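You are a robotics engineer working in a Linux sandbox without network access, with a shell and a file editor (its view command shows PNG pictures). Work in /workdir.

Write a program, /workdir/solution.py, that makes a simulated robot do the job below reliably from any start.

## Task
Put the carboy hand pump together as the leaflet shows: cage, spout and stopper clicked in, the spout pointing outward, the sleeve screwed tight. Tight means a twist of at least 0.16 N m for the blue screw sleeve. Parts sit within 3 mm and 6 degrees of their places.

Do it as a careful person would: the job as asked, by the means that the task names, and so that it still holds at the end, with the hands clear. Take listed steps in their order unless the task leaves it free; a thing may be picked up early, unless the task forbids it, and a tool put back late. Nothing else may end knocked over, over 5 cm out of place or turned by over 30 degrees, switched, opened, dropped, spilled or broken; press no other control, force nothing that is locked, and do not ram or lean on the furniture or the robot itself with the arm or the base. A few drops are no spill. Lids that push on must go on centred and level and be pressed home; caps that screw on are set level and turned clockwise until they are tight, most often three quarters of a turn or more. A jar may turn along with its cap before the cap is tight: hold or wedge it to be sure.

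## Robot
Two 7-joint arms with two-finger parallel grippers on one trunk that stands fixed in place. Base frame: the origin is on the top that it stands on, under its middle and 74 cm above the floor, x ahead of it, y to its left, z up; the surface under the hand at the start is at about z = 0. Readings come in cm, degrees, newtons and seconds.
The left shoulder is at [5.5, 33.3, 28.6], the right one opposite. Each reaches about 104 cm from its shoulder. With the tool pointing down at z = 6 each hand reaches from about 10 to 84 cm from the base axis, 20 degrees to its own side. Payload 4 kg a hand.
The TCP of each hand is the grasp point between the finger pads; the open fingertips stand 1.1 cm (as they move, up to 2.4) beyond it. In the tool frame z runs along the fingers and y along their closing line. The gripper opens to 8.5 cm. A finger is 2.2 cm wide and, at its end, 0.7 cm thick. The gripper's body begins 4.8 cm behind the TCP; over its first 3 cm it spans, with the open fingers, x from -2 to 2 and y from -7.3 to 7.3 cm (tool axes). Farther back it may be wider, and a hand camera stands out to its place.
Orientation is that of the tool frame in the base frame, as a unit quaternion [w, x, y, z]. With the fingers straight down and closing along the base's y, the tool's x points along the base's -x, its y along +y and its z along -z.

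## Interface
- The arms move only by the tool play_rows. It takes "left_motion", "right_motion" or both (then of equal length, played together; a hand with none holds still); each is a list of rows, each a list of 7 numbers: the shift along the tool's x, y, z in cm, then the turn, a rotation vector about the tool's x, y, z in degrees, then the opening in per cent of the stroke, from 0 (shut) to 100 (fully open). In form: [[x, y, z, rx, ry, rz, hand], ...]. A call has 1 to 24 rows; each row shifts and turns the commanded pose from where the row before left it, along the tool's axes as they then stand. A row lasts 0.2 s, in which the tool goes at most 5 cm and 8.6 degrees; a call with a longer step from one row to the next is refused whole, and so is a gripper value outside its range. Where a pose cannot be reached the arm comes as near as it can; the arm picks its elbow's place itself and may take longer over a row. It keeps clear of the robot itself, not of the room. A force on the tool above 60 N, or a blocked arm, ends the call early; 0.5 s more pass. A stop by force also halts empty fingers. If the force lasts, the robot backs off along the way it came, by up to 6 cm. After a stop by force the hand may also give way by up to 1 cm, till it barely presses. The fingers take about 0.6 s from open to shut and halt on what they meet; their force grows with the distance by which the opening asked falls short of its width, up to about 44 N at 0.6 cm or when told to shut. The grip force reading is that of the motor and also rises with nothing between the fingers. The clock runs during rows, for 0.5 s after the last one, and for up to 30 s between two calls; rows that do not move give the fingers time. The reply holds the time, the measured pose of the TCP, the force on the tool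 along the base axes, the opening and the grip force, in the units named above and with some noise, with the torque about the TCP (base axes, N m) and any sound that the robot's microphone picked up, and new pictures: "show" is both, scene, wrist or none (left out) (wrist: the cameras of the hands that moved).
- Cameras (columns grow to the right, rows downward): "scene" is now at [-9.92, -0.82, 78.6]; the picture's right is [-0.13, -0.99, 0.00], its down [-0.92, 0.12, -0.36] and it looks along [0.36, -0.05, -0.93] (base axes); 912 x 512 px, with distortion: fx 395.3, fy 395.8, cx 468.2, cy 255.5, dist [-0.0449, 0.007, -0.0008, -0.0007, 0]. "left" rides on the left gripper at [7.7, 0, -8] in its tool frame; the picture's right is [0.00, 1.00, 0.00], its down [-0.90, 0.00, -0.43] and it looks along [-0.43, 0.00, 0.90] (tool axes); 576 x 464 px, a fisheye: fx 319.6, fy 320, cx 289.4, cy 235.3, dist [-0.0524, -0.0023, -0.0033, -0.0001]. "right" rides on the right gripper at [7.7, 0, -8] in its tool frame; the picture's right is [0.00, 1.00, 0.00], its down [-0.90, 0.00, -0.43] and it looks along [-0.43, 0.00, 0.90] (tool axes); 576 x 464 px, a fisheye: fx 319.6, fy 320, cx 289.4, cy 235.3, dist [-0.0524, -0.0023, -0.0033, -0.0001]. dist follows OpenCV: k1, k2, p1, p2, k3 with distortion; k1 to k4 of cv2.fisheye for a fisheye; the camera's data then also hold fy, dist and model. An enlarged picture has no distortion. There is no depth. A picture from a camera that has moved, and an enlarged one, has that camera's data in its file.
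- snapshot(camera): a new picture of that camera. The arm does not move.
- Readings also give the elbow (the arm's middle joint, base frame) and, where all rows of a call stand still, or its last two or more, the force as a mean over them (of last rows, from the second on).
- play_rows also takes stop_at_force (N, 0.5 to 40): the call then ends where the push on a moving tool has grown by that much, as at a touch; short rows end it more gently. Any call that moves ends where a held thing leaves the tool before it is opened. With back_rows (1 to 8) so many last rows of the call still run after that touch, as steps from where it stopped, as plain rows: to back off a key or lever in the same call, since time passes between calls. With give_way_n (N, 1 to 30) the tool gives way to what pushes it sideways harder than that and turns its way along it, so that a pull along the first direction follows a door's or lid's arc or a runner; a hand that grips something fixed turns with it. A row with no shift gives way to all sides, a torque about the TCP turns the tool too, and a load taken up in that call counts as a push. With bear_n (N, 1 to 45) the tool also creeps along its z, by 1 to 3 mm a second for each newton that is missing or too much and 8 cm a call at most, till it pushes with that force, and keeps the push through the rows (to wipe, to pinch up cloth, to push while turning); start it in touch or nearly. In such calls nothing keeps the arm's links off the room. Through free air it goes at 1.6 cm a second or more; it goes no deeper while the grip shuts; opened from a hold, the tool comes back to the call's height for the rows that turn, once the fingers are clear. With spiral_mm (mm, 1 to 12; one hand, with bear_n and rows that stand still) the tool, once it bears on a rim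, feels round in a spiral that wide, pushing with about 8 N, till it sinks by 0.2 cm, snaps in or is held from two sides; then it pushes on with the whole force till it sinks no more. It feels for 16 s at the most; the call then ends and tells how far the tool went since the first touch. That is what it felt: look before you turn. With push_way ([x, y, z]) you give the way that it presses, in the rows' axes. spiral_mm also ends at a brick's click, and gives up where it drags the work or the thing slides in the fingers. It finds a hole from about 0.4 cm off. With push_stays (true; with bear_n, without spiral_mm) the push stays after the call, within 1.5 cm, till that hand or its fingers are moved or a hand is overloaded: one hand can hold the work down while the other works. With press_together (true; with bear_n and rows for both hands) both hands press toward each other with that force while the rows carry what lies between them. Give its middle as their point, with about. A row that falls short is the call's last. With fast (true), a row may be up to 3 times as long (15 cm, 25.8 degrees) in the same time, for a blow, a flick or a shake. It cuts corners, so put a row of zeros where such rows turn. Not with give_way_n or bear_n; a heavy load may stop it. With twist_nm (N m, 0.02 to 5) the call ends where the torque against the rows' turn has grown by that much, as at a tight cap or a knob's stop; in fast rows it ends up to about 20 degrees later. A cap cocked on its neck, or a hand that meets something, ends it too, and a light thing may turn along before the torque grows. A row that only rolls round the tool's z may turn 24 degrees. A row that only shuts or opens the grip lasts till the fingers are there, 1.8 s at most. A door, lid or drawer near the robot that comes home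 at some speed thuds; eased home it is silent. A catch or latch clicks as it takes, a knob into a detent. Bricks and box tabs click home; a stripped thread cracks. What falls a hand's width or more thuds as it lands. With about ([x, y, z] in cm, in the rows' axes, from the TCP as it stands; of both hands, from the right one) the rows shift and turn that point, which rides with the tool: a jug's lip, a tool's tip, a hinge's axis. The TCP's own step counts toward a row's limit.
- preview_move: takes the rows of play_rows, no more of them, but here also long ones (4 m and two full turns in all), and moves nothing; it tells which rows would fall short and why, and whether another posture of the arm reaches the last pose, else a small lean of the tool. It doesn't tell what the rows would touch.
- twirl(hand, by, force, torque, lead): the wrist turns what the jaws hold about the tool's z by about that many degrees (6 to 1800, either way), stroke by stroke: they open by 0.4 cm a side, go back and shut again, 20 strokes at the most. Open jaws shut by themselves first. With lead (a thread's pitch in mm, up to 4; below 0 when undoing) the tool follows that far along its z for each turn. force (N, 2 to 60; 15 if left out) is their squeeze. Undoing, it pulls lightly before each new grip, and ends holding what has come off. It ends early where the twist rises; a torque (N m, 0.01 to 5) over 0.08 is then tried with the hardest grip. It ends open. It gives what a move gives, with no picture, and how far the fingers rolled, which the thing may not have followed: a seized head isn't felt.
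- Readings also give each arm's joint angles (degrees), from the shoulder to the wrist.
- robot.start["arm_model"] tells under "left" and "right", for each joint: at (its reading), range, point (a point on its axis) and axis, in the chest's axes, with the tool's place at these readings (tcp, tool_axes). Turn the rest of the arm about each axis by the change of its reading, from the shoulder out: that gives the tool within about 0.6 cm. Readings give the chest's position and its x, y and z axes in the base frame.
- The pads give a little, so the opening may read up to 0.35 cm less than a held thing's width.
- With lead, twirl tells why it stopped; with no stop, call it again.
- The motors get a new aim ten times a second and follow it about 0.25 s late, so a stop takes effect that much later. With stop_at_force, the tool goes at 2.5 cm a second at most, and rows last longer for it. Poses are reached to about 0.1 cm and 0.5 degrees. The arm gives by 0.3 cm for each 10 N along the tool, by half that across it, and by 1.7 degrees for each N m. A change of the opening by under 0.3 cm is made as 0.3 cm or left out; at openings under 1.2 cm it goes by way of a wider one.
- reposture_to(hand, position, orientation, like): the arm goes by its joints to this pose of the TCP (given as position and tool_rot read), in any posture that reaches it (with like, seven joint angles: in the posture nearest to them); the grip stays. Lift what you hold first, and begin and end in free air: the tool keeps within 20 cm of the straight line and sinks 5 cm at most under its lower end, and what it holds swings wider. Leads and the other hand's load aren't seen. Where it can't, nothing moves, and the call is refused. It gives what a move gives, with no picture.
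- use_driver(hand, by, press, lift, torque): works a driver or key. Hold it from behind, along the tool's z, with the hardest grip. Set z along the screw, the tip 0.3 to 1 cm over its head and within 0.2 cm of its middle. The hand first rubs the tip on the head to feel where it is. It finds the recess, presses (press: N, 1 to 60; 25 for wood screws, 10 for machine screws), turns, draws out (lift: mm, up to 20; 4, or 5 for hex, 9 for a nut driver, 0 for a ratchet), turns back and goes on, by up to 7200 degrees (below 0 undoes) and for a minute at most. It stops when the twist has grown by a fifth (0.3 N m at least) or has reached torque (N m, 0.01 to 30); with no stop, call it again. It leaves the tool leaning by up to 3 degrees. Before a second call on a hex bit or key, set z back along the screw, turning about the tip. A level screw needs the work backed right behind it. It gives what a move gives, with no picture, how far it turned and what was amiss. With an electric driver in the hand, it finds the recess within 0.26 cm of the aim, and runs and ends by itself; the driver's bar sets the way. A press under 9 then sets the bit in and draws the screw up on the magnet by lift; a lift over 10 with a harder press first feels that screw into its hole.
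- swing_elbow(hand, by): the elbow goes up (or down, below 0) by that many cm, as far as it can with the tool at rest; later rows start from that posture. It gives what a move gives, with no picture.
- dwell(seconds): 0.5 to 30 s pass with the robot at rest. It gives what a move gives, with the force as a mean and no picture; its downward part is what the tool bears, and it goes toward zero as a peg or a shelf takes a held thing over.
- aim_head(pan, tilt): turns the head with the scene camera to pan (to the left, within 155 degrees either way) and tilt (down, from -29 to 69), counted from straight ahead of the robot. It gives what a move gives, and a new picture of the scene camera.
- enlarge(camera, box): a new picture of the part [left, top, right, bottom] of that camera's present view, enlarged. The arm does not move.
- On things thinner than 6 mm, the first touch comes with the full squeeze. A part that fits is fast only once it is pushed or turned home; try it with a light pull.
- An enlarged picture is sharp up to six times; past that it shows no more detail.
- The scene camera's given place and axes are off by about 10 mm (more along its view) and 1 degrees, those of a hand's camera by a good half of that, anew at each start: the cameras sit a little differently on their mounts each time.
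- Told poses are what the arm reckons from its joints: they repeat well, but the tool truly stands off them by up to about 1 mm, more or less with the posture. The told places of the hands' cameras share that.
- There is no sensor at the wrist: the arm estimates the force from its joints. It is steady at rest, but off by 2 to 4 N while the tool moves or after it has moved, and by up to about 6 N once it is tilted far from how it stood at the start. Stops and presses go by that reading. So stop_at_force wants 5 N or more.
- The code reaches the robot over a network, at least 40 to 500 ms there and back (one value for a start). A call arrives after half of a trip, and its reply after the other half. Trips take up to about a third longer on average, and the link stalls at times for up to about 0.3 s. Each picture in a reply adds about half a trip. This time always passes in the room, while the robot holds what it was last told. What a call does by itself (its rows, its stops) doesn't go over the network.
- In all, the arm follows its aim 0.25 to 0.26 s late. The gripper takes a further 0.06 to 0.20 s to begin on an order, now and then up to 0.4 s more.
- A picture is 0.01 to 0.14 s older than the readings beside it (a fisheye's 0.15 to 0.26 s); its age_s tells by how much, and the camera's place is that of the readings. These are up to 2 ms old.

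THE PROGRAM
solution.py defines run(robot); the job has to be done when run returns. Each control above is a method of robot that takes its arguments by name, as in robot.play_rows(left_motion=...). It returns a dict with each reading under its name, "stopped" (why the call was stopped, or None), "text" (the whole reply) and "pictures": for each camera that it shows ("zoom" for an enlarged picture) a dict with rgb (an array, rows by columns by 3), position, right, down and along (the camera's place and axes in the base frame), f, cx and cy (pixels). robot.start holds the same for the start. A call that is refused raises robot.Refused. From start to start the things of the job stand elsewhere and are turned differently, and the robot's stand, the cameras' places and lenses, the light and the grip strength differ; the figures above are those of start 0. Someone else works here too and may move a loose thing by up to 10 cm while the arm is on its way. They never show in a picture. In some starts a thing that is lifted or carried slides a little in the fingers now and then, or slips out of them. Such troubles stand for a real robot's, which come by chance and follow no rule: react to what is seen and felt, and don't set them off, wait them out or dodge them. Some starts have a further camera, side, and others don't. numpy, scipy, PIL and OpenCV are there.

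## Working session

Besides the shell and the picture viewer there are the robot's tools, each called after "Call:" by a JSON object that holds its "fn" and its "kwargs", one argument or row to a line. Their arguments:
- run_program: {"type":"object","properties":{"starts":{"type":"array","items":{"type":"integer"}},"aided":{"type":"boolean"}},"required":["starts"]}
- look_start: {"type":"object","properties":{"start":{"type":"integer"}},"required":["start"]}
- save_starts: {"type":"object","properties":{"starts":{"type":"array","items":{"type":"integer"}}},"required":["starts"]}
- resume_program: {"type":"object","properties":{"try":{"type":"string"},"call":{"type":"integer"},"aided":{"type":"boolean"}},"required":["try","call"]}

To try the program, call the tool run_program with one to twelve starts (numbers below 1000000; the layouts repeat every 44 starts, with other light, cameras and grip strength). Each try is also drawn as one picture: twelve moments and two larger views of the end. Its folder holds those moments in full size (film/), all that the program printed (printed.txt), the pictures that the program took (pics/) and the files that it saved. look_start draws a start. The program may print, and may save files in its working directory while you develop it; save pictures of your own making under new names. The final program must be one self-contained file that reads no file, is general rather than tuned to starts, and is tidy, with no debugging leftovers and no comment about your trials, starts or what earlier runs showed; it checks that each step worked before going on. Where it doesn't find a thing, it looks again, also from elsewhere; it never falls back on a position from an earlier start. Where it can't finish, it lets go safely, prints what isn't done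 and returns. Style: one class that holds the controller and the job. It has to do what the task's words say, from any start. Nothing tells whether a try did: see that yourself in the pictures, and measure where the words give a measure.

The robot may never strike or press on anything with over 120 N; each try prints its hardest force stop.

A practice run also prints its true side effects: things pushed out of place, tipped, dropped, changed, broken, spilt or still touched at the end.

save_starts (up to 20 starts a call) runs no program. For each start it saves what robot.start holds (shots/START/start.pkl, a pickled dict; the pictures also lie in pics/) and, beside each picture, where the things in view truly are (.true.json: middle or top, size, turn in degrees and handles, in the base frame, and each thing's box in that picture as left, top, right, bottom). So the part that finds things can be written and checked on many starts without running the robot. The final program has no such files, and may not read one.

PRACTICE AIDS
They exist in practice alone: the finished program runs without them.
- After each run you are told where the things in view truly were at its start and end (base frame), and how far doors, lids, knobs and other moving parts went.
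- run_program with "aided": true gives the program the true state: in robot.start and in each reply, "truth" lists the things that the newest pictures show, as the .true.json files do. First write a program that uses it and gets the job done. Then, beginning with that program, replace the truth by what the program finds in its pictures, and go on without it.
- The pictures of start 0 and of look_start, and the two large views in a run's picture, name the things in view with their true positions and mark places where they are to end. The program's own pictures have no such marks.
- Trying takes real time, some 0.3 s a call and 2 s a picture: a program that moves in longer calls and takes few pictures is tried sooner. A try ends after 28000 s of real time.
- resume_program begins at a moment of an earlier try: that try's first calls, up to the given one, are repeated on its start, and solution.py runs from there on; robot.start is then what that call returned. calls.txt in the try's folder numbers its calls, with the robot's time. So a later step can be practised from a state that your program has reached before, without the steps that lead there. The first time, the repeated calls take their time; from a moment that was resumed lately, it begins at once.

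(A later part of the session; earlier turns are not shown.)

```bash
cd /workdir; sed -n 1,250p src/e_class.py
```

```text
class Setback(Exception):
    """A step did not work out as it should."""


class PumpFitter:
    """The controller of both arms, and the job."""

    def __init__(self, robot):
        self.robot, self.state = robot, robot.start
        self.arms = {hand: unfold_arm(self.state['arm_model'][hand], self.state['chest position']) for hand in OTHER}
        self.opening = {hand: STROKE for hand in OTHER}
        self.mount = {hand: np.zeros(6) for hand in OTHER}
        self.held = {hand: None for hand in OTHER}
        self.rest = {hand: self.best_posture(hand, shift(28, self.side(hand) * 33, 36) @ tool(self.side(hand) * 130))
                     for hand in OTHER}
        self.lens, self.gains = {}, {}
        self.poses, self.fitted, self.clicked = {}, {}, {}
        self.leaflet, self.trays, self.stand, self.top = None, [], None, None
        self.snaps, self.setbacks, self.tight = 0, 0, False

    # Readings and single calls

    def call(self, control, **arguments):
        try:
            reply = getattr(self.robot, control)(**arguments)
        except self.robot.Refused as refusal:
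            raise Setback(f'{control} was refused: {refusal}') from refusal
        if 'left_position' in reply:
            self.state = reply
        self.snaps += sum('snap' in line for line in reply['text'].split('\n') if line.startswith('heard'))
        return reply

    @staticmethod
    def side(hand):
        return 1 if hand == 'left' else -1

    def tcp(self, hand):
        w, x, y, z = self.state[f'{hand}_tool_rot']
        pose = shift(*self.state[f'{hand}_position'])
        pose[:3, :3] = Rotation.from_quat([x, y, z, w]).as_matrix()
        return pose

    def joints(self, hand):
        return np.array(self.state[f'{hand}_joint angles'])

    def width(self, hand):
        return self.state[f'{hand}_gripper_width']

    def force(self, hand):
        return np.array(self.state[f'{hand}_ft_force'])

    def play(self, hand, steps, **options):
        """Plays rows with the present opening; tells why they were stopped, if they were."""
        rows = [[*map(float, step), 100 * self.opening[hand] / STROKE] for step in steps]
        for first in range(0, len(rows), 24):
            stopped = self.call('play_rows', **{f'{hand}_motion': rows[first:first + 24]}, **options)['stopped']
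            if stopped:
                return stopped
        return None

    def set_jaws(self, hand, opening):
        self.opening[hand] = float(min(opening, STROKE))
        self.play(hand, np.zeros((2, 6)))

    def glide(self, hand, target, step=2., **options):
        """Takes the tool straight to the target."""
        way = inverse(self.tcp(hand)) @ target
        turn = Rotation.from_matrix(way[:3, :3]).as_rotvec(degrees=True)
        count = int(max(norm(way[:3, 3]) / step, norm(turn) / 6)) + 1
        return self.play(hand, [np.r_[way[:3, 3] @ spin(*turn * row / count)[:3, :3], turn] / count
                                for row in range(count)], **options)

    def ease(self, hand, target, step=.5):
        """Glides to a target that should be reached without touching anything."""
        if self.glide(hand, target, step, stop_at_force=9) or norm(difference(self.tcp(hand), target)[:3]) > .5:
            raise Setback(f'the {hand} hand did not get through')

    def rise(self, hand, height):
        self.glide(hand, raised(self.tcp(hand), height))

    def bear_down(self, hand, force, steps=np.zeros((5, 6)), **options):
        return self.play(hand, steps, bear_n=force, push_way=(-self.tcp(hand)[2, :3]).tolist(), **options)

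    # What stands in the way

    def floor(self, pose):
        """Height of the surface under a pose."""
        return TRAY_FLOOR * any((abs(carry(inverse(tray), pose[:3, 3])[:2]) < TRAY).all() for tray in self.trays)

    def pump(self):
        """The body and the parts fitted so far, in the body's frame."""
        return SHAPES['body'] + [solid for name, seat in self.fitted.items() for solid in placed(seat, SHAPES[name])]

    def solids(self, name):
        return self.pump() if name == 'body' else SHAPES[name]

    def surface(self, name, pose=None):
        """Points all over a loose part, or over the pump as far as it is built."""
        extra = [carry(seat, SKINS[each]) for each, seat in self.fitted.items() if name == 'body']
        return carry(self.poses[name] if pose is None else pose, np.vstack([SKINS[name], *extra]))

    def obstacles(self, without=(), **moved):
        """Everything but the arms, as spheres."""
        found = [limb(np.zeros(3), np.array([0, 0, 80]), 5)]
        found += [limb(arm.shoulder * [1, 1, 0], arm.shoulder, 5.5) for arm in self.arms.values()]
        found += [spheres(self.surface(name, pose), .03)
                  for name, pose in {**self.poses, **moved}.items() if name not in without]
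        found += [spheres(carry(tray, frame_points(TRAY[0] - .2, TRAY[1] - .2, 1.0)), .35) for tray in self.trays]
        if self.leaflet is not None:
            board = grid(0, np.arange(-20, 21, 2), np.arange(0, 27, 1.6))
            found.append(spheres(carry(self.leaflet, board + board[:, 2:] * [LEAFLET_SLOPE, 0, 0] + [.5, 0, 0]), 1.8))
        if self.stand is not None:
            found.append(spheres(carry(self.stand, SPOUT_STAND), .1))
        return np.vstack(found)

    def arm_at(self, hand, joints, width=STROKE, pose=None):
        """A whole arm in this posture, as spheres; pose is the exact place of its tool."""
        tcp, elbow = forward(self.arms[hand], joints)
        tcp = tcp if pose is None else pose
        return np.r_[arm_spheres(self.arms[hand], tcp, elbow) + [0, 0, 0, 1], gripper_spheres(tcp, width)]

    def arm_now(self, hand):
        return self.arm_at(hand, self.joints(hand), self.width(hand))

    def room(self, hand, tcp, elbow, width, obstacles):
        """The narrowest gap between this arm and the obstacles."""
        floor = 28 if self.top is None else self.floor(tcp)
        links = sphere_gap(arm_spheres(self.arms[hand], tcp, elbow), obstacles[obstacles[:, 2] > 12])
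        return min(gripper_gap(tcp, width, obstacles, floor), links - .5)

    # Moving through free air

    def best_posture(self, hand, pose):
        joints, strain = postures(self.arms[hand], [pose])
        return joints[0, strain[0].argmin()]

    def posture_near(self, hand, pose, like):
        """The posture for this pose that is nearest to the given one; None if it is out of reach."""
        joints, strain = postures(self.arms[hand], [pose])
        change = np.where(np.isfinite(strain[0]), norm(joints[0] - like, axis=1), np.inf)
        return joints[0, change.argmin()] if np.isfinite(change.min()) else None

    def stance(self, hand, poses, widths, obstacles, hover, along=False, roll=0, least=.1):
        """The best of these tool poses that the hand can go into from hover above; None if none will do.

        With along, it goes in along the tool's z instead; with roll, the wrist must be able to turn on by that much.
        """
        def back(pose, distance):
            return pose @ shift(z=-distance) if along else raised(pose, distance)

        arm, best = self.arms[hand], None
        indices = [index for index, pose in enumerate(poses) if pose[2, 2] < -.42 and abs(pose[2, 1]) < .2]
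        if not indices:
            return None
        joints, strain = postures(arm, [poses[index] for index in indices])
        above, strain_above = postures(arm, [back(poses[index], hover) for index in indices])
        costs = strain + strain_above / 2 + ramp(abs(above - joints).max(2), 20, 45) * 3
        costs[(abs(above - joints).max(2) > 45) | (abs(joints[..., 6] + roll * arm.signs[6]) > 166)] = np.inf
        for row in np.argsort(costs.min(1)):
            column, pose = costs[row].argmin(), poses[indices[row]]
            if costs[row, column] >= (best.cost if best else np.inf):
                break
            elbow, gap = forward(arm, joints[row, column])[1], np.inf
            others = [back(pose, hover / share) for share in (4, 2, 1)]
            others += [pose @ spin(z=angle) for angle in np.linspace(roll, 0, int(abs(roll) / 25 + .99), False)]
            for tcp, width in [(pose, width) for width in widths] + [(other, widths[0]) for other in others]:
                gap = min(gap, self.room(hand, tcp, elbow, width, obstacles))
                if gap < least:
                    break
            cost = costs[row, column] + 1.5 * ramp(gap, least + .5, least)
            if gap >= least and (best is None or cost < best.cost):
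                best = Record(cost=cost, index=indices[row], pose=pose, joints=joints[row, column],
                              hover=back(pose, hover), above=above[row, column])
        return best

    def route(self, hand, goal):
        """Postures by way of which the arm gets to the goal posture in free air; None if there are none."""
        arm, start = self.arms[hand], self.joints(hand)
        obstacles = np.r_[self.obstacles(), self.arm_now(OTHER[hand])]
        load = self.held[hand] and carry(self.held[hand].pose, skin(SHAPES[self.held[hand].name], 1))

        def gap(joints):
            tcp, elbow = forward(arm, joints)
            least = self.room(hand, tcp, elbow, self.width(hand), obstacles)
            if load is None:
                return least
            carried = spheres(carry(tcp, load), .2)
            near = norm(obstacles[:, :3] - carried[0, :3], axis=1) < 18
            return min(least, sphere_gap(carried, obstacles[near]), carried[:, 2].min() - TRAY_FLOOR)

        def free(first, second):
            count = int(np.abs(second - first) @ [1, 1, .8, .8, .5, .5, .2] / 2.5) + 2
            shares = np.random.default_rng(0).permutation(np.arange(1, count)) / count
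            return all(gap(first + share * (second - first)) > wanted for share in shares)

        wanted = min(1.3, gap(start) - .2, gap(goal) - .2)
        ends = [forward(arm, joints)[0] for joints in (start, goal)]
        options = [[]]
        for height in (4, 8, 14, 22, 30):
            level = min(end[2, 3] for end in ends) + height
            options.append([self.posture_near(hand, raised(end, level - end[2, 3]), like)
                            for end, like in zip(ends, (start, goal)) if level > end[2, 3] + 1])
        options += [[*vias[:1], self.rest[hand], *vias[1:]] for vias in options[1:4]]
        scatter = np.random.default_rng(1).normal(size=(150, 7)) * [15, 15, 10, 20, 25, 25, 50]
        options += [[np.clip((start + goal) / 2 + offset, *(arm.limits + [8, -8]).T)] for offset in scatter]
        for vias in options:
            path = [start, *(via for via in vias if via is not None), goal]
            if all(free(*leg) for leg in zip(path, path[1:])):
                return path
        return None

    def travel(self, hand, goal, pose=None):
        """Takes the arm to the goal posture in short hops; pose is the exact place of the tool there."""
        arm, path = self.arms[hand], self.route(hand, goal)
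        if path is None:
            raise Setback(f'no free way for the {hand} arm')
        hops = []
        for first, second in zip(path, path[1:]):
            distance = norm(difference(forward(arm, first)[0], forward(arm, second)[0])[:3])
            count = int(max(distance / 16, (abs(second - first) / [30, 30, 40, 30, 50, 40, 70]).max())) + 1
            hops += list(np.linspace(first, second, count + 1)[1:])
        for joints in hops:
            target = pose if joints is hops[-1] and pose is not None else forward(arm, joints)[0]
            x, y, z, w = Rotation.from_matrix(target[:3, :3]).as_quat().tolist()
            reply = self.call('reposture_to', hand=hand, position=target[:3, 3].tolist(), orientation=[w, x, y, z],
                              like=joints.tolist())
            if reply['stopped']:
                raise Setback(f'the {hand} arm was stopped: {reply["stopped"]}')

    def park(self, hand):
        if abs(self.joints(hand) - self.rest[hand]).max() > 12:
            self.travel(hand, self.rest[hand])

    def parked(self, hand):
        return self.arm_at(hand, self.rest[hand])

    # Seeing

    def view(self, hand, picture):
        told = shift(*picture['position'])
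        told[:3, :3] = Rotation.from_matrix(np.transpose([picture[k] for k in ('right', 'down', 'along')])).as_matrix()
        if hand not in self.gains:
            self.gains[hand] = white_balance(picture['rgb'])
        return Record(rgb=np.float32(picture['rgb'] * self.gains[hand]), hand=hand, tcp=self.tcp(hand),
                      width=self.width(hand), told=told, eye=told @ nudge(np.eye(4), self.mount[hand]),
                      focal=np.array([picture['f'], picture.get('fy', picture['f'])]),
                      centre=np.array([picture['cx'], picture['cy']]), dist=picture.get('dist'))

    def snapshot(self, hand):
        view = self.lens[hand] = self.view(hand, self.call('snapshot', camera=hand)['pictures'][hand])
```

```bash
cd /workdir; sed -n 251,470p src/e_class.py
```

```text
        lit = cv2.erode(np.uint8(cv2.blur(view.rgb.max(2), (5, 5)) > 14), np.ones((7, 7), np.uint8))
        view.valid = np.float32(lit * ~finger_mask(view))
        view.maps = colour_maps(view)
        return view

    def zoom(self, hand, points, margin):
        """An enlarged view of these points, with a margin round them."""
        lens = self.lens[hand]
        eye = self.tcp(hand) @ inverse(lens.tcp) @ lens.told @ nudge(np.eye(4), self.mount[hand])
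        size = np.array(lens.rgb.shape[1::-1])
        pixels = np.clip(project(lens, points, eye), 0, size)
        half = np.ptp(pixels, axis=0).max() / 2 + margin * lens.focal[0] / norm(points.mean(0) - eye[:3, 3])
        half = int(np.clip(half, 48, size.min() / 2 - 30))
        middle = np.int32(np.clip((pixels.min(0) + pixels.max(0)) / 2, half, size - half))
        reply = self.call('enlarge', camera=hand, box=[*(middle - half).tolist(), *(middle + half).tolist()])
        return self.view(hand, reply['pictures']['zoom'])

    def loads(self):
        """The solids of whatever the hands hold."""
        return [solid for hand, load in self.held.items() if load
                for solid in placed(self.tcp(hand) @ load.pose, SHAPES[load.name])]

    def recognise(self, view, name, guesses, reach, slack=None):
        """The best fit of the part near one of the guessed poses; None if the view does not show it."""
        solids, maps, others = self.solids(name), colour_maps(view, 4), self.loads()
        blind = .5 * np.float32(finger_mask(view, 4) | (silhouette(view, others, 4) > 0))
        evidence = [np.maximum(image, blind) for image in maps[PARTS[name].colour]]
        if name == 'body' and self.fitted:
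            evidence = [np.max([image, *evidence, *maps['red'], *maps['pale']], 0) for image in maps['white']]
        matches = [match_colour(view, evidence, solids, guess, reach) for guess in guesses]
        fits = []
        for pose, _, _ in sorted(matches, key=lambda match: -match[1])[:4]:
            pose, area, share = match_colour(view, evidence, solids, pose, 1)
            if share < .15:
                continue
            turns = name in ('body', 'spout') or abs(pose[2, 2]) < .99
            lift = .05 if name == 'body' else .15
            fit = fit_edges(view, solids, pose, slack or [1, 1, lift, .2, .2, 10 if turns else .1], others=others)
            fit.share = share
            if fit.quality > .5:
                fits.append(fit)
        return max(fits, key=lambda fit: fit.score * (1 + fit.share), default=None)

    def guesses(self, name, place):
        """All the ways in which the part may rest with its middle at this place."""
        spot = shift(place[0], place[1])
        return [raised(spot @ rest, self.floor(spot)) for rest in resting_poses(name)]

    def look_at(self, hand, name, margin=1.5):
        """Looks at a part where it was last seen and notes its pose; tells how far off that is."""
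        pose = self.poses[name]
        points = self.surface(name)
        view = self.zoom(hand, points, margin)
        fit = self.recognise(view, name, [pose], margin + 2)
        if fit is None or fit.quality < .72:
            again = self.recognise(view, name, self.guesses(name, points.mean(0)), margin + 4)
            fit = max(filter(None, (fit, again)), key=lambda each: each.score, default=None)
        if fit is None:
            del self.poses[name]
            raise Setback(f'the {name} is not where it was')
        self.note_pose(name, fit.pose)
        return difference(pose, fit.pose)

    def note_pose(self, name, pose):
        self.poses[name] = pose
        if name == 'spout' and lean_of(pose) < 10:
            self.stand = pose

    def find_furniture(self, views):
        """Finds the leaflet and the trays, and where the table is bare."""
        def evidence(images, height):
            return from_above(views, [2 * image - 1 for image in images], height)

        wood = [view.maps['wood'] for view in views]
        paper = [view.maps['neutral'] * ramp(view.maps['light'] / np.median(view.maps['light'][tone > .5]), 1.05, 1.3)
                 if (tone > .5).any() else tone for view, tone in zip(views, wood)]
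        across, sides = np.arange(-20, 20.5), [-23, -22, 22, 23]
        pose, score = match_outline([(evidence(wood, 0), grid([-1, -2], across)),
                                     (evidence(paper, 1), grid(LEAFLET_SLOPE, across)),
                                     (evidence(paper, 4), grid(4 * LEAFLET_SLOPE, across)),
                                     (evidence(wood, 4), grid(4 * LEAFLET_SLOPE + np.arange(-1, 2), sides))],
                                    range(0, 360, 3))
        self.leaflet = pose if score > .55 else self.leaflet
        if self.leaflet is not None:
            board = grid(0, np.linspace(-21.5, 21.5, 12), np.linspace(.3, 27, 8))
            board = carry(self.leaflet, board + board[:, 2:] * [LEAFLET_SLOPE, 0, 0])
            for view in views:
                cv2.fillConvexPoly(view.valid, cv2.convexHull(np.int32(project(view, board))), 0)
        inner, outer, self.trays = -evidence(wood, .8), evidence(wood, .8), []
        top = np.uint8(evidence(wood, 0) > .3)
        for _ in range(2):
            pose, score = match_outline(
                [(inner, np.vstack([frame_points(TRAY[0] - band, TRAY[1] - band) for band in (.5, 1.5)])),
                 (outer, np.vstack([frame_points(TRAY[0] + band, TRAY[1] + band) for band in (.5, 1.5)]))],
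                range(0, 180, 2))
            if score > .4:
                self.trays.append(pose)
                within = (abs(carry(inverse(pose), TABLE)[..., :2]) < TRAY).all(2)
                inner[within], top[within] = -1, 1
        top = cv2.morphologyEx(top, cv2.MORPH_OPEN, np.ones((7, 7), np.uint8))
        self.top = cv2.morphologyEx(top, cv2.MORPH_CLOSE, np.ones((25, 25), np.uint8))

    def on_table(self, place):
        cell = np.int32(2 * (place[:2] - TABLE[0, 0, :2]))
        return (cell >= 0).all() and (cell < self.top.shape).all() and self.top[tuple(cell)]

    def patches(self, view, colour):
        """The patches of this colour that the view shows on the table: their places and sizes."""
        found = []
        for image in view.maps[colour]:
            mask = cv2.morphologyEx(np.uint8(image > .5), cv2.MORPH_CLOSE, np.ones((3, 3), np.uint8))
            count, labels, boxes, middles = cv2.connectedComponentsWithStats(mask)
            for label in range(1, count):
                place = on_level(view, middles[label], 1.5 if colour == 'red' else 3.5)
                scale = norm(place - view.eye[:3, 3]) / view.focal[0]
                area, size = boxes[label, 4] * scale ** 2, boxes[label, 2:4].max() * scale
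                if not (.7 if colour == 'red' else 3) < area < 130 or size > 18 or not self.on_table(place):
                    continue
                patch = labels == label
                near, far = (cv2.dilate(np.uint8(patch), np.ones((span, span), np.uint8)) for span in (3, 7))
                grey = view.maps['light'] * view.maps['neutral']
                stands_out = colour != 'white' or grey[patch].mean() > 1.22 * np.percentile(grey[far > near], 70)
                if stands_out and view.valid[patch].mean() > .6 and area > size * .6 * (colour == 'white'):
                    found.append(Record(view=view, place=place, size=size))
        return found

    def search(self, views, names):
        """Looks for these parts among the coloured patches of the views, and notes those that it finds."""
        found = []
        for colour in sorted({PARTS[name].colour for name in names}):
            seen = [self.surface(name) for name in self.poses]
            for patch in sorted((patch for view in views for patch in self.patches(view, colour)),
                                key=lambda patch: norm(patch.place - patch.view.eye[:3, 3]) - patch.size):
                if any(norm(each - patch.place, axis=1).min() < min(2.2, 14 - patch.size) for each in seen):
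                    continue
                close = self.zoom(patch.view.hand, patch.place[None], patch.size / 2 + 3)
                for name in names:
                    fit = (colour == PARTS[name].colour
                           and self.recognise(close, name, self.guesses(name, patch.place), 7))
                    if fit and fit.quality > .62 and fit.share > .3:
                        found.append((fit, name))
                        seen.append(self.surface(name, fit.pose))
        for fit, name in sorted(found, key=lambda entry: -entry[0].quality * (1 + entry[0].share)):
            if name not in self.poses and all(
                    cdist(self.surface(name, fit.pose), self.surface(each)).min(1).mean() > 1 for each in self.poses):
                self.note_pose(name, fit.pose)

    def go_and_look(self, hand, x, y, height=36):
        """Takes a hand to an overview with its camera aimed about at (x, y) and gives its picture."""
        poses = [shift(x, y, height) @ tool(heading) @ shift(6) for heading in range(0, 360, 15)]
        joints, strain = postures(self.arms[hand], poses)
        strain += np.array([abs(wrap(heading)) / 45 for heading in range(0, 360, 15)])[:, None]
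        row, column = np.unravel_index(strain.argmin(), strain.shape)
        if not np.isfinite(strain[row, column]):
            raise Setback(f'the {hand} hand cannot look there')
        self.travel(hand, joints[row, column], poses[row])
        return self.snapshot(hand)

    def survey(self, names):
        """Finds the furniture and these parts, from more places if need be."""
        for name in names:
            self.poses.pop(name, None)
        views = []
        for hand in sorted(OTHER, key=lambda hand: self.side(hand) * self.tcp(hand)[1, 3]):
            views.append(self.go_and_look(hand, 34, self.side(hand) * 19))
        self.find_furniture(views)
        self.search(views, names)
        for hand, x, y in (('right', 60, -8), ('left', 60, 12), ('right', 36, -40), ('left', 36, 40),
                           ('right', 28, -2), ('left', 28, 2), ('right', 60, -35), ('left', 60, 35)):
            missing = [name for name in names if name not in self.poses]
            if not missing and self.leaflet is not None:
                return
            try:
                self.park(OTHER[hand])
                views.append(self.go_and_look(hand, x, y))
            except Setback:
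                continue
            self.find_furniture(views)
            self.search(views[-1:], missing)

    def calibrate(self, hand):
        """Works out how the hand's camera truly sits, from several views of the body."""
        self.park(OTHER[hand])
        fits, headings, start = [], [], self.poses['body']
        obstacles = np.r_[self.obstacles(), self.parked(OTHER[hand])]
        for distance, pitch, aside in ((20, 0, 7), (12, 0, -5), (11, 0, 0), (12, -30, 0), (12, 25, 0)):
            options = [heading for heading in range(0, 360, 15)
                       if len(headings) != 2 or abs(wrap(heading - headings[1])) > 110]
            middle = shift(*self.poses['body'][:2, 3], 4)
            stance = self.stance(hand, [middle @ tool(heading, pitch) @ shift(0, aside, -distance)
                                        for heading in options], [STROKE], obstacles, 1, least=1.5)
            if stance is None:
                continue
            headings.append(options[stance.index])
            self.travel(hand, stance.joints, stance.pose)
            view = self.zoom(hand, self.surface('body'), 1.5)
            fit = self.recognise(view, 'body', [self.poses['body']], 4, slack=[1, 1, 1, 2, 2, 5])
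            if fit is None or norm(difference(start, fit.pose)[:3]) > 3:
                raise Setback('the body is not where it was')
            fits.append(fit_edges(view, self.pump(), fit.pose, [1, 1, 1, 2, 2, 5], reach=.15))

        def misses(unknown):
            mount, (x, y, yaw), wobble = unknown[:6], unknown[6:9], unknown[9:].reshape(-1, 3)
            found = [mount / .8, wobble[0] / .05, wobble[1:].ravel() / .05]
            for fit, offset in zip(fits, wobble[1:] + wobble[0]):
                points = carry(nudge(start, np.r_[offset + [x, y, 0], 0, 0, yaw]), fit.points)
                pixels = project(fit.view, points, fit.view.told @ nudge(np.eye(4), mount))
                found.append(((pixels - fit.pixels) * fit.across).sum(1) * fit.hit / 3)
            return np.concatenate(found)

        result = least_squares(misses, np.zeros(12 + 3 * len(fits)), loss='soft_l1')
        if len(fits) < 3 or np.sqrt(np.mean(result.fun ** 2)) > .3 or abs(result.x[9:]).max() > .3:
            raise Setback('the views of the body do not agree')
        self.mount[hand] = result.x[:6]
        self.poses['body'] = nudge(start, np.r_[result.x[6:8], 0, 0, 0, result.x[8]])
```

```bash
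cd /workdir; sed -n 1,270p src/f_job.py
```

```text
    # Planning

    def picks(self, name, fitting=True):
        """The ways to take a part up, the best first. After setbacks their order is shaken up."""
        found, pose, luck = [], self.poses[name], np.random.default_rng(self.setbacks)
        for hand in OTHER:
            obstacles = np.r_[self.obstacles([name]), self.parked(OTHER[hand])]
            for grip in grips(name, fitting):
                poses = [twin @ grip.pose for twin in twins(name, pose)]
                hover = max(4, self.surface(name)[:, 2].max() - max(each[2, 3] for each in poses) + 4.9)
                for spare in (1.3, .6):
                    stance = self.stance(hand, poses, [grip.width + spare, grip.width + .2], obstacles, hover)
                    if stance:
                        cost = grip.drawback + stance.cost + 2 * (1.3 - spare) + luck.random() * self.setbacks / 2
                        found.append(Record(cost=cost, hand=hand, grip=grip, stance=stance, opening=grip.width + spare))
                        break
        return sorted(found, key=lambda pick: pick.cost)

    def steadied(self, name):
        """Whether the work at this part's seat needs the other hand."""
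        return name in ('spout', 'stopper') or name == 'sleeve' and name in self.fitted

    def workplace(self, hand, name, body):
        """The other hand's stance, if it is needed, and what is then in this hand's way; None if there is no room."""
        obstacles = self.obstacles([name], body=body)
        if not self.steadied(name):
            return None, np.r_[obstacles, self.parked(OTHER[hand])]
        poses, width = steadying(name)
        column = limb(*carry(body, [(PARTS[name].seat[0, 3], 0, z) for z in (20, 40)]), 6.5)
        hold = self.stance(OTHER[hand], [body @ pose for pose in poses], [width + 1.6],
                           np.r_[obstacles, self.parked(hand), column], 6, along=True)
        return hold and (hold, np.r_[obstacles, self.arm_at(OTHER[hand], hold.joints, 3, hold.pose) + [0, 0, 0, .4]])

    def placing(self, hand, name, grip, body, obstacles):
        """The stance in which the hand has this grip on the part in its seat; None if there is none."""
        seats = twins(name, body @ self.fitted.get(name, PARTS[name].seat))
        return self.stance(hand, [seat @ grip.pose for seat in seats], [grip.width + .9, grip.width + .1], obstacles,
                           min(PARTS[name].entry + 3, 6 if name in self.fitted else np.inf), roll=grip.roll)

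    def pump_goals(self, name):
        """Poses in which the pump may stand for the work on this part, each with the trouble of bringing it there."""
        body = self.poses['body']
        yield 0, body
        if not self.steadied(name):
            return
        around, pump = self.obstacles(['body']), spheres(self.surface('body', np.eye(4))[::7], .3)
        around = around[(norm(around[:, :2] - body[:2, 3], axis=1) < 27) & (around[:, 2] < 20)]
        steps = [np.r_[x, y, 0, 0, 0, turn] for x, y, turn in grid([-8, -4, 0, 4], [-8, -4, 0, 4, 8], range(-165, 166, 15))]
        for trouble, step in sorted(((1 + abs(step[5]) / 180 + norm(step[:2]) / 3, step) for step in steps),
                                    key=lambda entry: entry[0])[1:]:
            if self.on_table(nudge(body, step)[:3, 3]) and all(
                    sphere_gap(np.c_[carry(nudge(body, step * share), pump[:, :3]), pump[:, 3]], around) > .5
                    for share in (1, .75, .5, .25)):
                yield trouble, nudge(body, step)

    def plan(self, name, options, reluctance=1):
        """The best of these hands and grips for work at the part's seat, and where the pump has to stand for it."""
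        best = None
        for trouble, body in self.pump_goals(name) if options else ():
            if best and trouble * reluctance + options[0].cost >= best.cost:
                break
            for hand in OTHER:
                own = [option for option in options if option.hand == hand]
                place = own and self.workplace(hand, name, body)
                for option in own if place else ():
                    cost = trouble * reluctance + option.cost + (place[0].cost if place[0] else 0)
                    if best and cost >= best.cost:
                        break
                    stance = self.placing(hand, name, option.grip, body, place[1])
                    if stance and (best is None or cost + stance.cost < best.cost):
                        best = Record(cost=cost + stance.cost, option=option, hand=hand, stance=stance, hold=place[0],
                                      body=body if trouble else None)
        return best

    def arrange(self, name, options):
        """Plans work at the part's seat and brings the pump to where that needs it; None if there is no way."""
        for reluctance in (1, 4, 10, 30):
            plan = self.plan(name, options(), reluctance)
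            if plan is None or plan.body is None:
                return plan
            self.move_pump(plan.body)
        raise Setback('the pump does not come to stand right')

    def arrange_empty(self, name, some_grips):
        """The plan for work on a part that is in its seat, with one of these grips."""
        options = sorted((Record(cost=grip.drawback, hand=hand, grip=grip) for grip in some_grips for hand in OTHER),
                         key=lambda option: option.cost)
        plan = self.arrange(name, lambda: options)
        if plan is None:
            raise Setback(f'no hand can get at the {name}')
        return plan

    def free_spots(self, name, near):
        """Resting poses for the part at free places, first the upright ones, those in a tray and the near ones."""
        if name == 'spout' and self.stand is not None:
            yield self.stand
        obstacles, size = self.obstacles([name]), np.ptp(SKINS[name], axis=0).max() / 2
        obstacles, spots = obstacles[obstacles[:, 2] < 12], []
        for place in sorted(grid(np.arange(18, 76, 2.), np.arange(-44, 45, 2.)),
                            key=lambda spot: norm(spot - near) - 50 * self.floor(shift(*spot))):
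            gap = (norm(obstacles[:, :2] - place[:2], axis=1) - obstacles[:, 3]).min()
            if (gap > size + 3 and all(norm(place - spot) > 7 for spot in spots)
                    and all(self.on_table(place + offset) for offset in grid([-5, 5], [-5, 5]))):
                spots.append(place)
        for place in spots[:10] if name != 'spout' else ():
            yield from (pose for pose in self.guesses(name, place) if lean_of(pose) < 1)
        for place in spots[:10]:
            yield from [pose for pose in self.guesses(name, place) if 60 < lean_of(pose) < 120][::2]

    def within_reach(self, name, pose):
        """Whether the part could be seated, or else stood upright, with one grip if it rested in this pose."""
        now, self.poses[name] = self.poses[name], pose
        picks = self.picks(name)
        plan, self.poses[name] = self.plan(name, picks), now
        return plan is not None or lean_of(pose) > 45 and any(lean_of(pick.grip.pose) > 130 for pick in picks)

    # Handling parts

    def pick(self, name, way):
        hand, grip, stance = way.hand, way.grip, way.stance
        self.park(OTHER[hand])
        self.set_jaws(hand, way.opening)
        self.travel(hand, stance.above, stance.hover)
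        self.look_at(hand, name)
        twin = twins(name, self.poses[name])[stance.index]
        target, hover = twin @ grip.pose, stance.hover[2, 3] - stance.pose[2, 3]
        change = difference(stance.pose, target)
        if norm(change[:3]) > .6 or norm(change[3:]) > 8:
            raise Setback(f'the {name} has moved')
        self.glide(hand, raised(target, hover))
        self.ease(hand, target)
        self.set_jaws(hand, 0)
        del self.poses[name]
        if abs(self.width(hand) - grip.width) > .35:
            raise Setback(f'the fingers missed the {name}')
        pose = inverse(self.tcp(hand)) @ twin
        pose[1, 3] = inverse(grip.pose)[1, 3]
        self.held[hand] = Record(name=name, pose=pose, width=grip.width)
        self.glide(hand, raised(self.tcp(hand), hover), 1)
        self.check_hold(hand)

    def check_hold(self, hand):
        """Makes sure that the hand still has its part, and sees how it sits in the fingers."""
        load = self.held[hand]
        if abs(self.width(hand) - load.width) > .45:
            raise Setback(f'the {load.name} has slipped')
        tcp = self.tcp(hand)
        pose = tcp @ load.pose
        fit = self.fit_held(self.zoom(hand, carry(pose, SKINS[load.name]), .9), load.name, pose)
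        if fit is None:
            raise Setback(f'the {load.name} does not sit right in the fingers')
        load.pose = inverse(tcp) @ fit.pose

    def fit_held(self, view, name, pose):
        """The fit of a part between the fingers: as it was gripped or, if that does not match, slid or swung."""
        best = fit_edges(view, SHAPES[name], pose, [.3, .1, .06, .3, 1, .3], view.tcp, reach=.15)
        pivot = view.tcp @ shift(z=fingertip(view.width) - .6)
        starts = [(0, 0, 0)] if best.quality > .8 else product((0, -.5, .5), (0, .5), (0, -15, 15))
        for x, z, swing in starts:
            start = pivot @ shift(x, 0, z) @ spin(y=swing) @ inverse(pivot) @ pose
            fit = fit_edges(view, SHAPES[name], start, [.6, .1, .6, 1, 15, 2], view.tcp, reach=.3)
            if fit.quality > best.quality + .06:
                best = fit
        return best if best.quality > .5 else None

    def let_go(self, hand, height, along=False):
        """Opens the fingers a little and draws the hand back."""
        self.set_jaws(hand, self.width(hand) + 1)
        self.held[hand] = None
        self.glide(hand, self.tcp(hand) @ shift(z=-height) if along else raised(self.tcp(hand), height), 1.5)

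    def put_down(self, hand, goal):
        """Sets the held part down in this resting pose, if the hand can; tells whether it did."""
        name, width = self.held[hand].name, self.width(hand)
        stance = self.stance(hand, [twin @ inverse(self.held[hand].pose) for twin in twins(name, goal)],
                             [width + 1, width + .1], np.r_[self.obstacles(), self.parked(OTHER[hand])], 5)
        if stance is None:
            return False
        self.travel(hand, stance.above, stance.hover)
        self.check_hold(hand)
        target = twins(name, goal)[stance.index] @ inverse(self.held[hand].pose)
        self.glide(hand, raised(target, 2.5))
        self.glide(hand, raised(target, -.05), .2, stop_at_force=6)
        self.let_go(hand, 7)
        self.poses[name] = goal
        self.look_at(hand, name)
        return True

    def relay(self, name):
        """Moves the part to a pose from which it can be seated, or at least turns it further upright."""
        lean, picks = lean_of(self.poses[name]), self.picks(name, False)
        clutter = {hand: np.r_[self.obstacles([name]), self.parked(OTHER[hand])] for hand in OTHER}
        for goal in self.free_spots(name, self.poses[name][:3, 3]) if picks else ():
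            way = next((pick for pick in picks if self.stance(
                pick.hand, [twin @ pick.grip.pose for twin in twins(name, goal)], [pick.grip.width + 1],
                clutter[pick.hand], 5, least=.15)), None)
            if way and (lean_of(goal) < lean - 45 or self.within_reach(name, goal)):
                self.pick(name, way)
                if not self.put_down(way.hand, goal):
                    raise Setback(f'the {name} cannot be set down as planned')
                return
        raise Setback(f'there is no way to take the {name}')

    def approach_pump(self, hand, stance):
        """Takes a hand to where it can go into this stance, and makes sure that the pump still stands there."""
        self.travel(hand, stance.above, stance.hover)
        before = self.poses['body']
        change = self.look_at(hand, 'body')
        if norm(change[:3]) > 1 or abs(change[5]) > 10:
            raise Setback('the body has moved')
        return self.poses['body'] @ inverse(before) @ stance.pose

    def steady(self, hand, name, stance):
        """Pinches the pump so that it stays put while the other hand works."""
        poses, width = steadying(name)
        self.set_jaws(hand, width + 1.6)
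        self.approach_pump(hand, stance)
        target = self.poses['body'] @ poses[stance.index]
        self.glide(hand, target @ shift(z=-5))
        self.ease(hand, target)
        self.set_jaws(hand, 0)
        if abs(self.width(hand) - width) > .35:
            raise Setback('the steadying hand missed its hold')

    def take_stand(self, name, plan, opening):
        """Brings both hands to where the plan for a seated part has them; gives the working hand's target."""
        before = self.poses['body']
        if plan.hold:
            self.park(plan.hand)
            self.steady(OTHER[plan.hand], name, plan.hold)
        else:
            self.park(OTHER[plan.hand])
        self.set_jaws(plan.hand, opening)
        self.approach_pump(plan.hand, plan.stance)
        return self.poses['body'] @ inverse(before) @ plan.stance.pose

    def press(self, hand, limit):
        """Pushes down harder and harder till something snaps in; tells whether it did."""
        snaps = self.snaps
        for force in range(12, limit + 1, 6):
            self.bear_down(hand, force)
            if self.snaps > snaps:
                break
        self.rise(hand, .03 * force)
        return self.snaps > snaps

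    def press_with_tips(self, name):
        """Presses a part home with shut fingertips; tells whether it snapped in."""
        plan = self.arrange_empty(name, presses(name))
        hand, target = plan.hand, self.take_stand(name, plan, 5)
        self.set_jaws(hand, 0)
        self.glide(hand, raised(target, .8))
        snaps = self.snaps
        self.glide(hand, raised(target, -1), .2, stop_at_force=6)
        self.press(hand, 48)
        self.rise(hand, 5)
        self.set_jaws(hand, 5)
        if plan.hold:
            self.let_go(OTHER[hand], 6, along=True)
        return self.snaps > snaps

    def carry_to_pump(self, hand):
        """Brings the held part above its seat; gives the stance, and that of the other hand if it is needed."""
        load = self.held[hand]
        for _ in range(3):
            place = self.workplace(hand, load.name, self.poses['body'])
            stance = place and self.placing(hand, load.name, grip_at(inverse(load.pose), load.width),
                                            self.poses['body'], place[1])
            if stance is None:
                break
```

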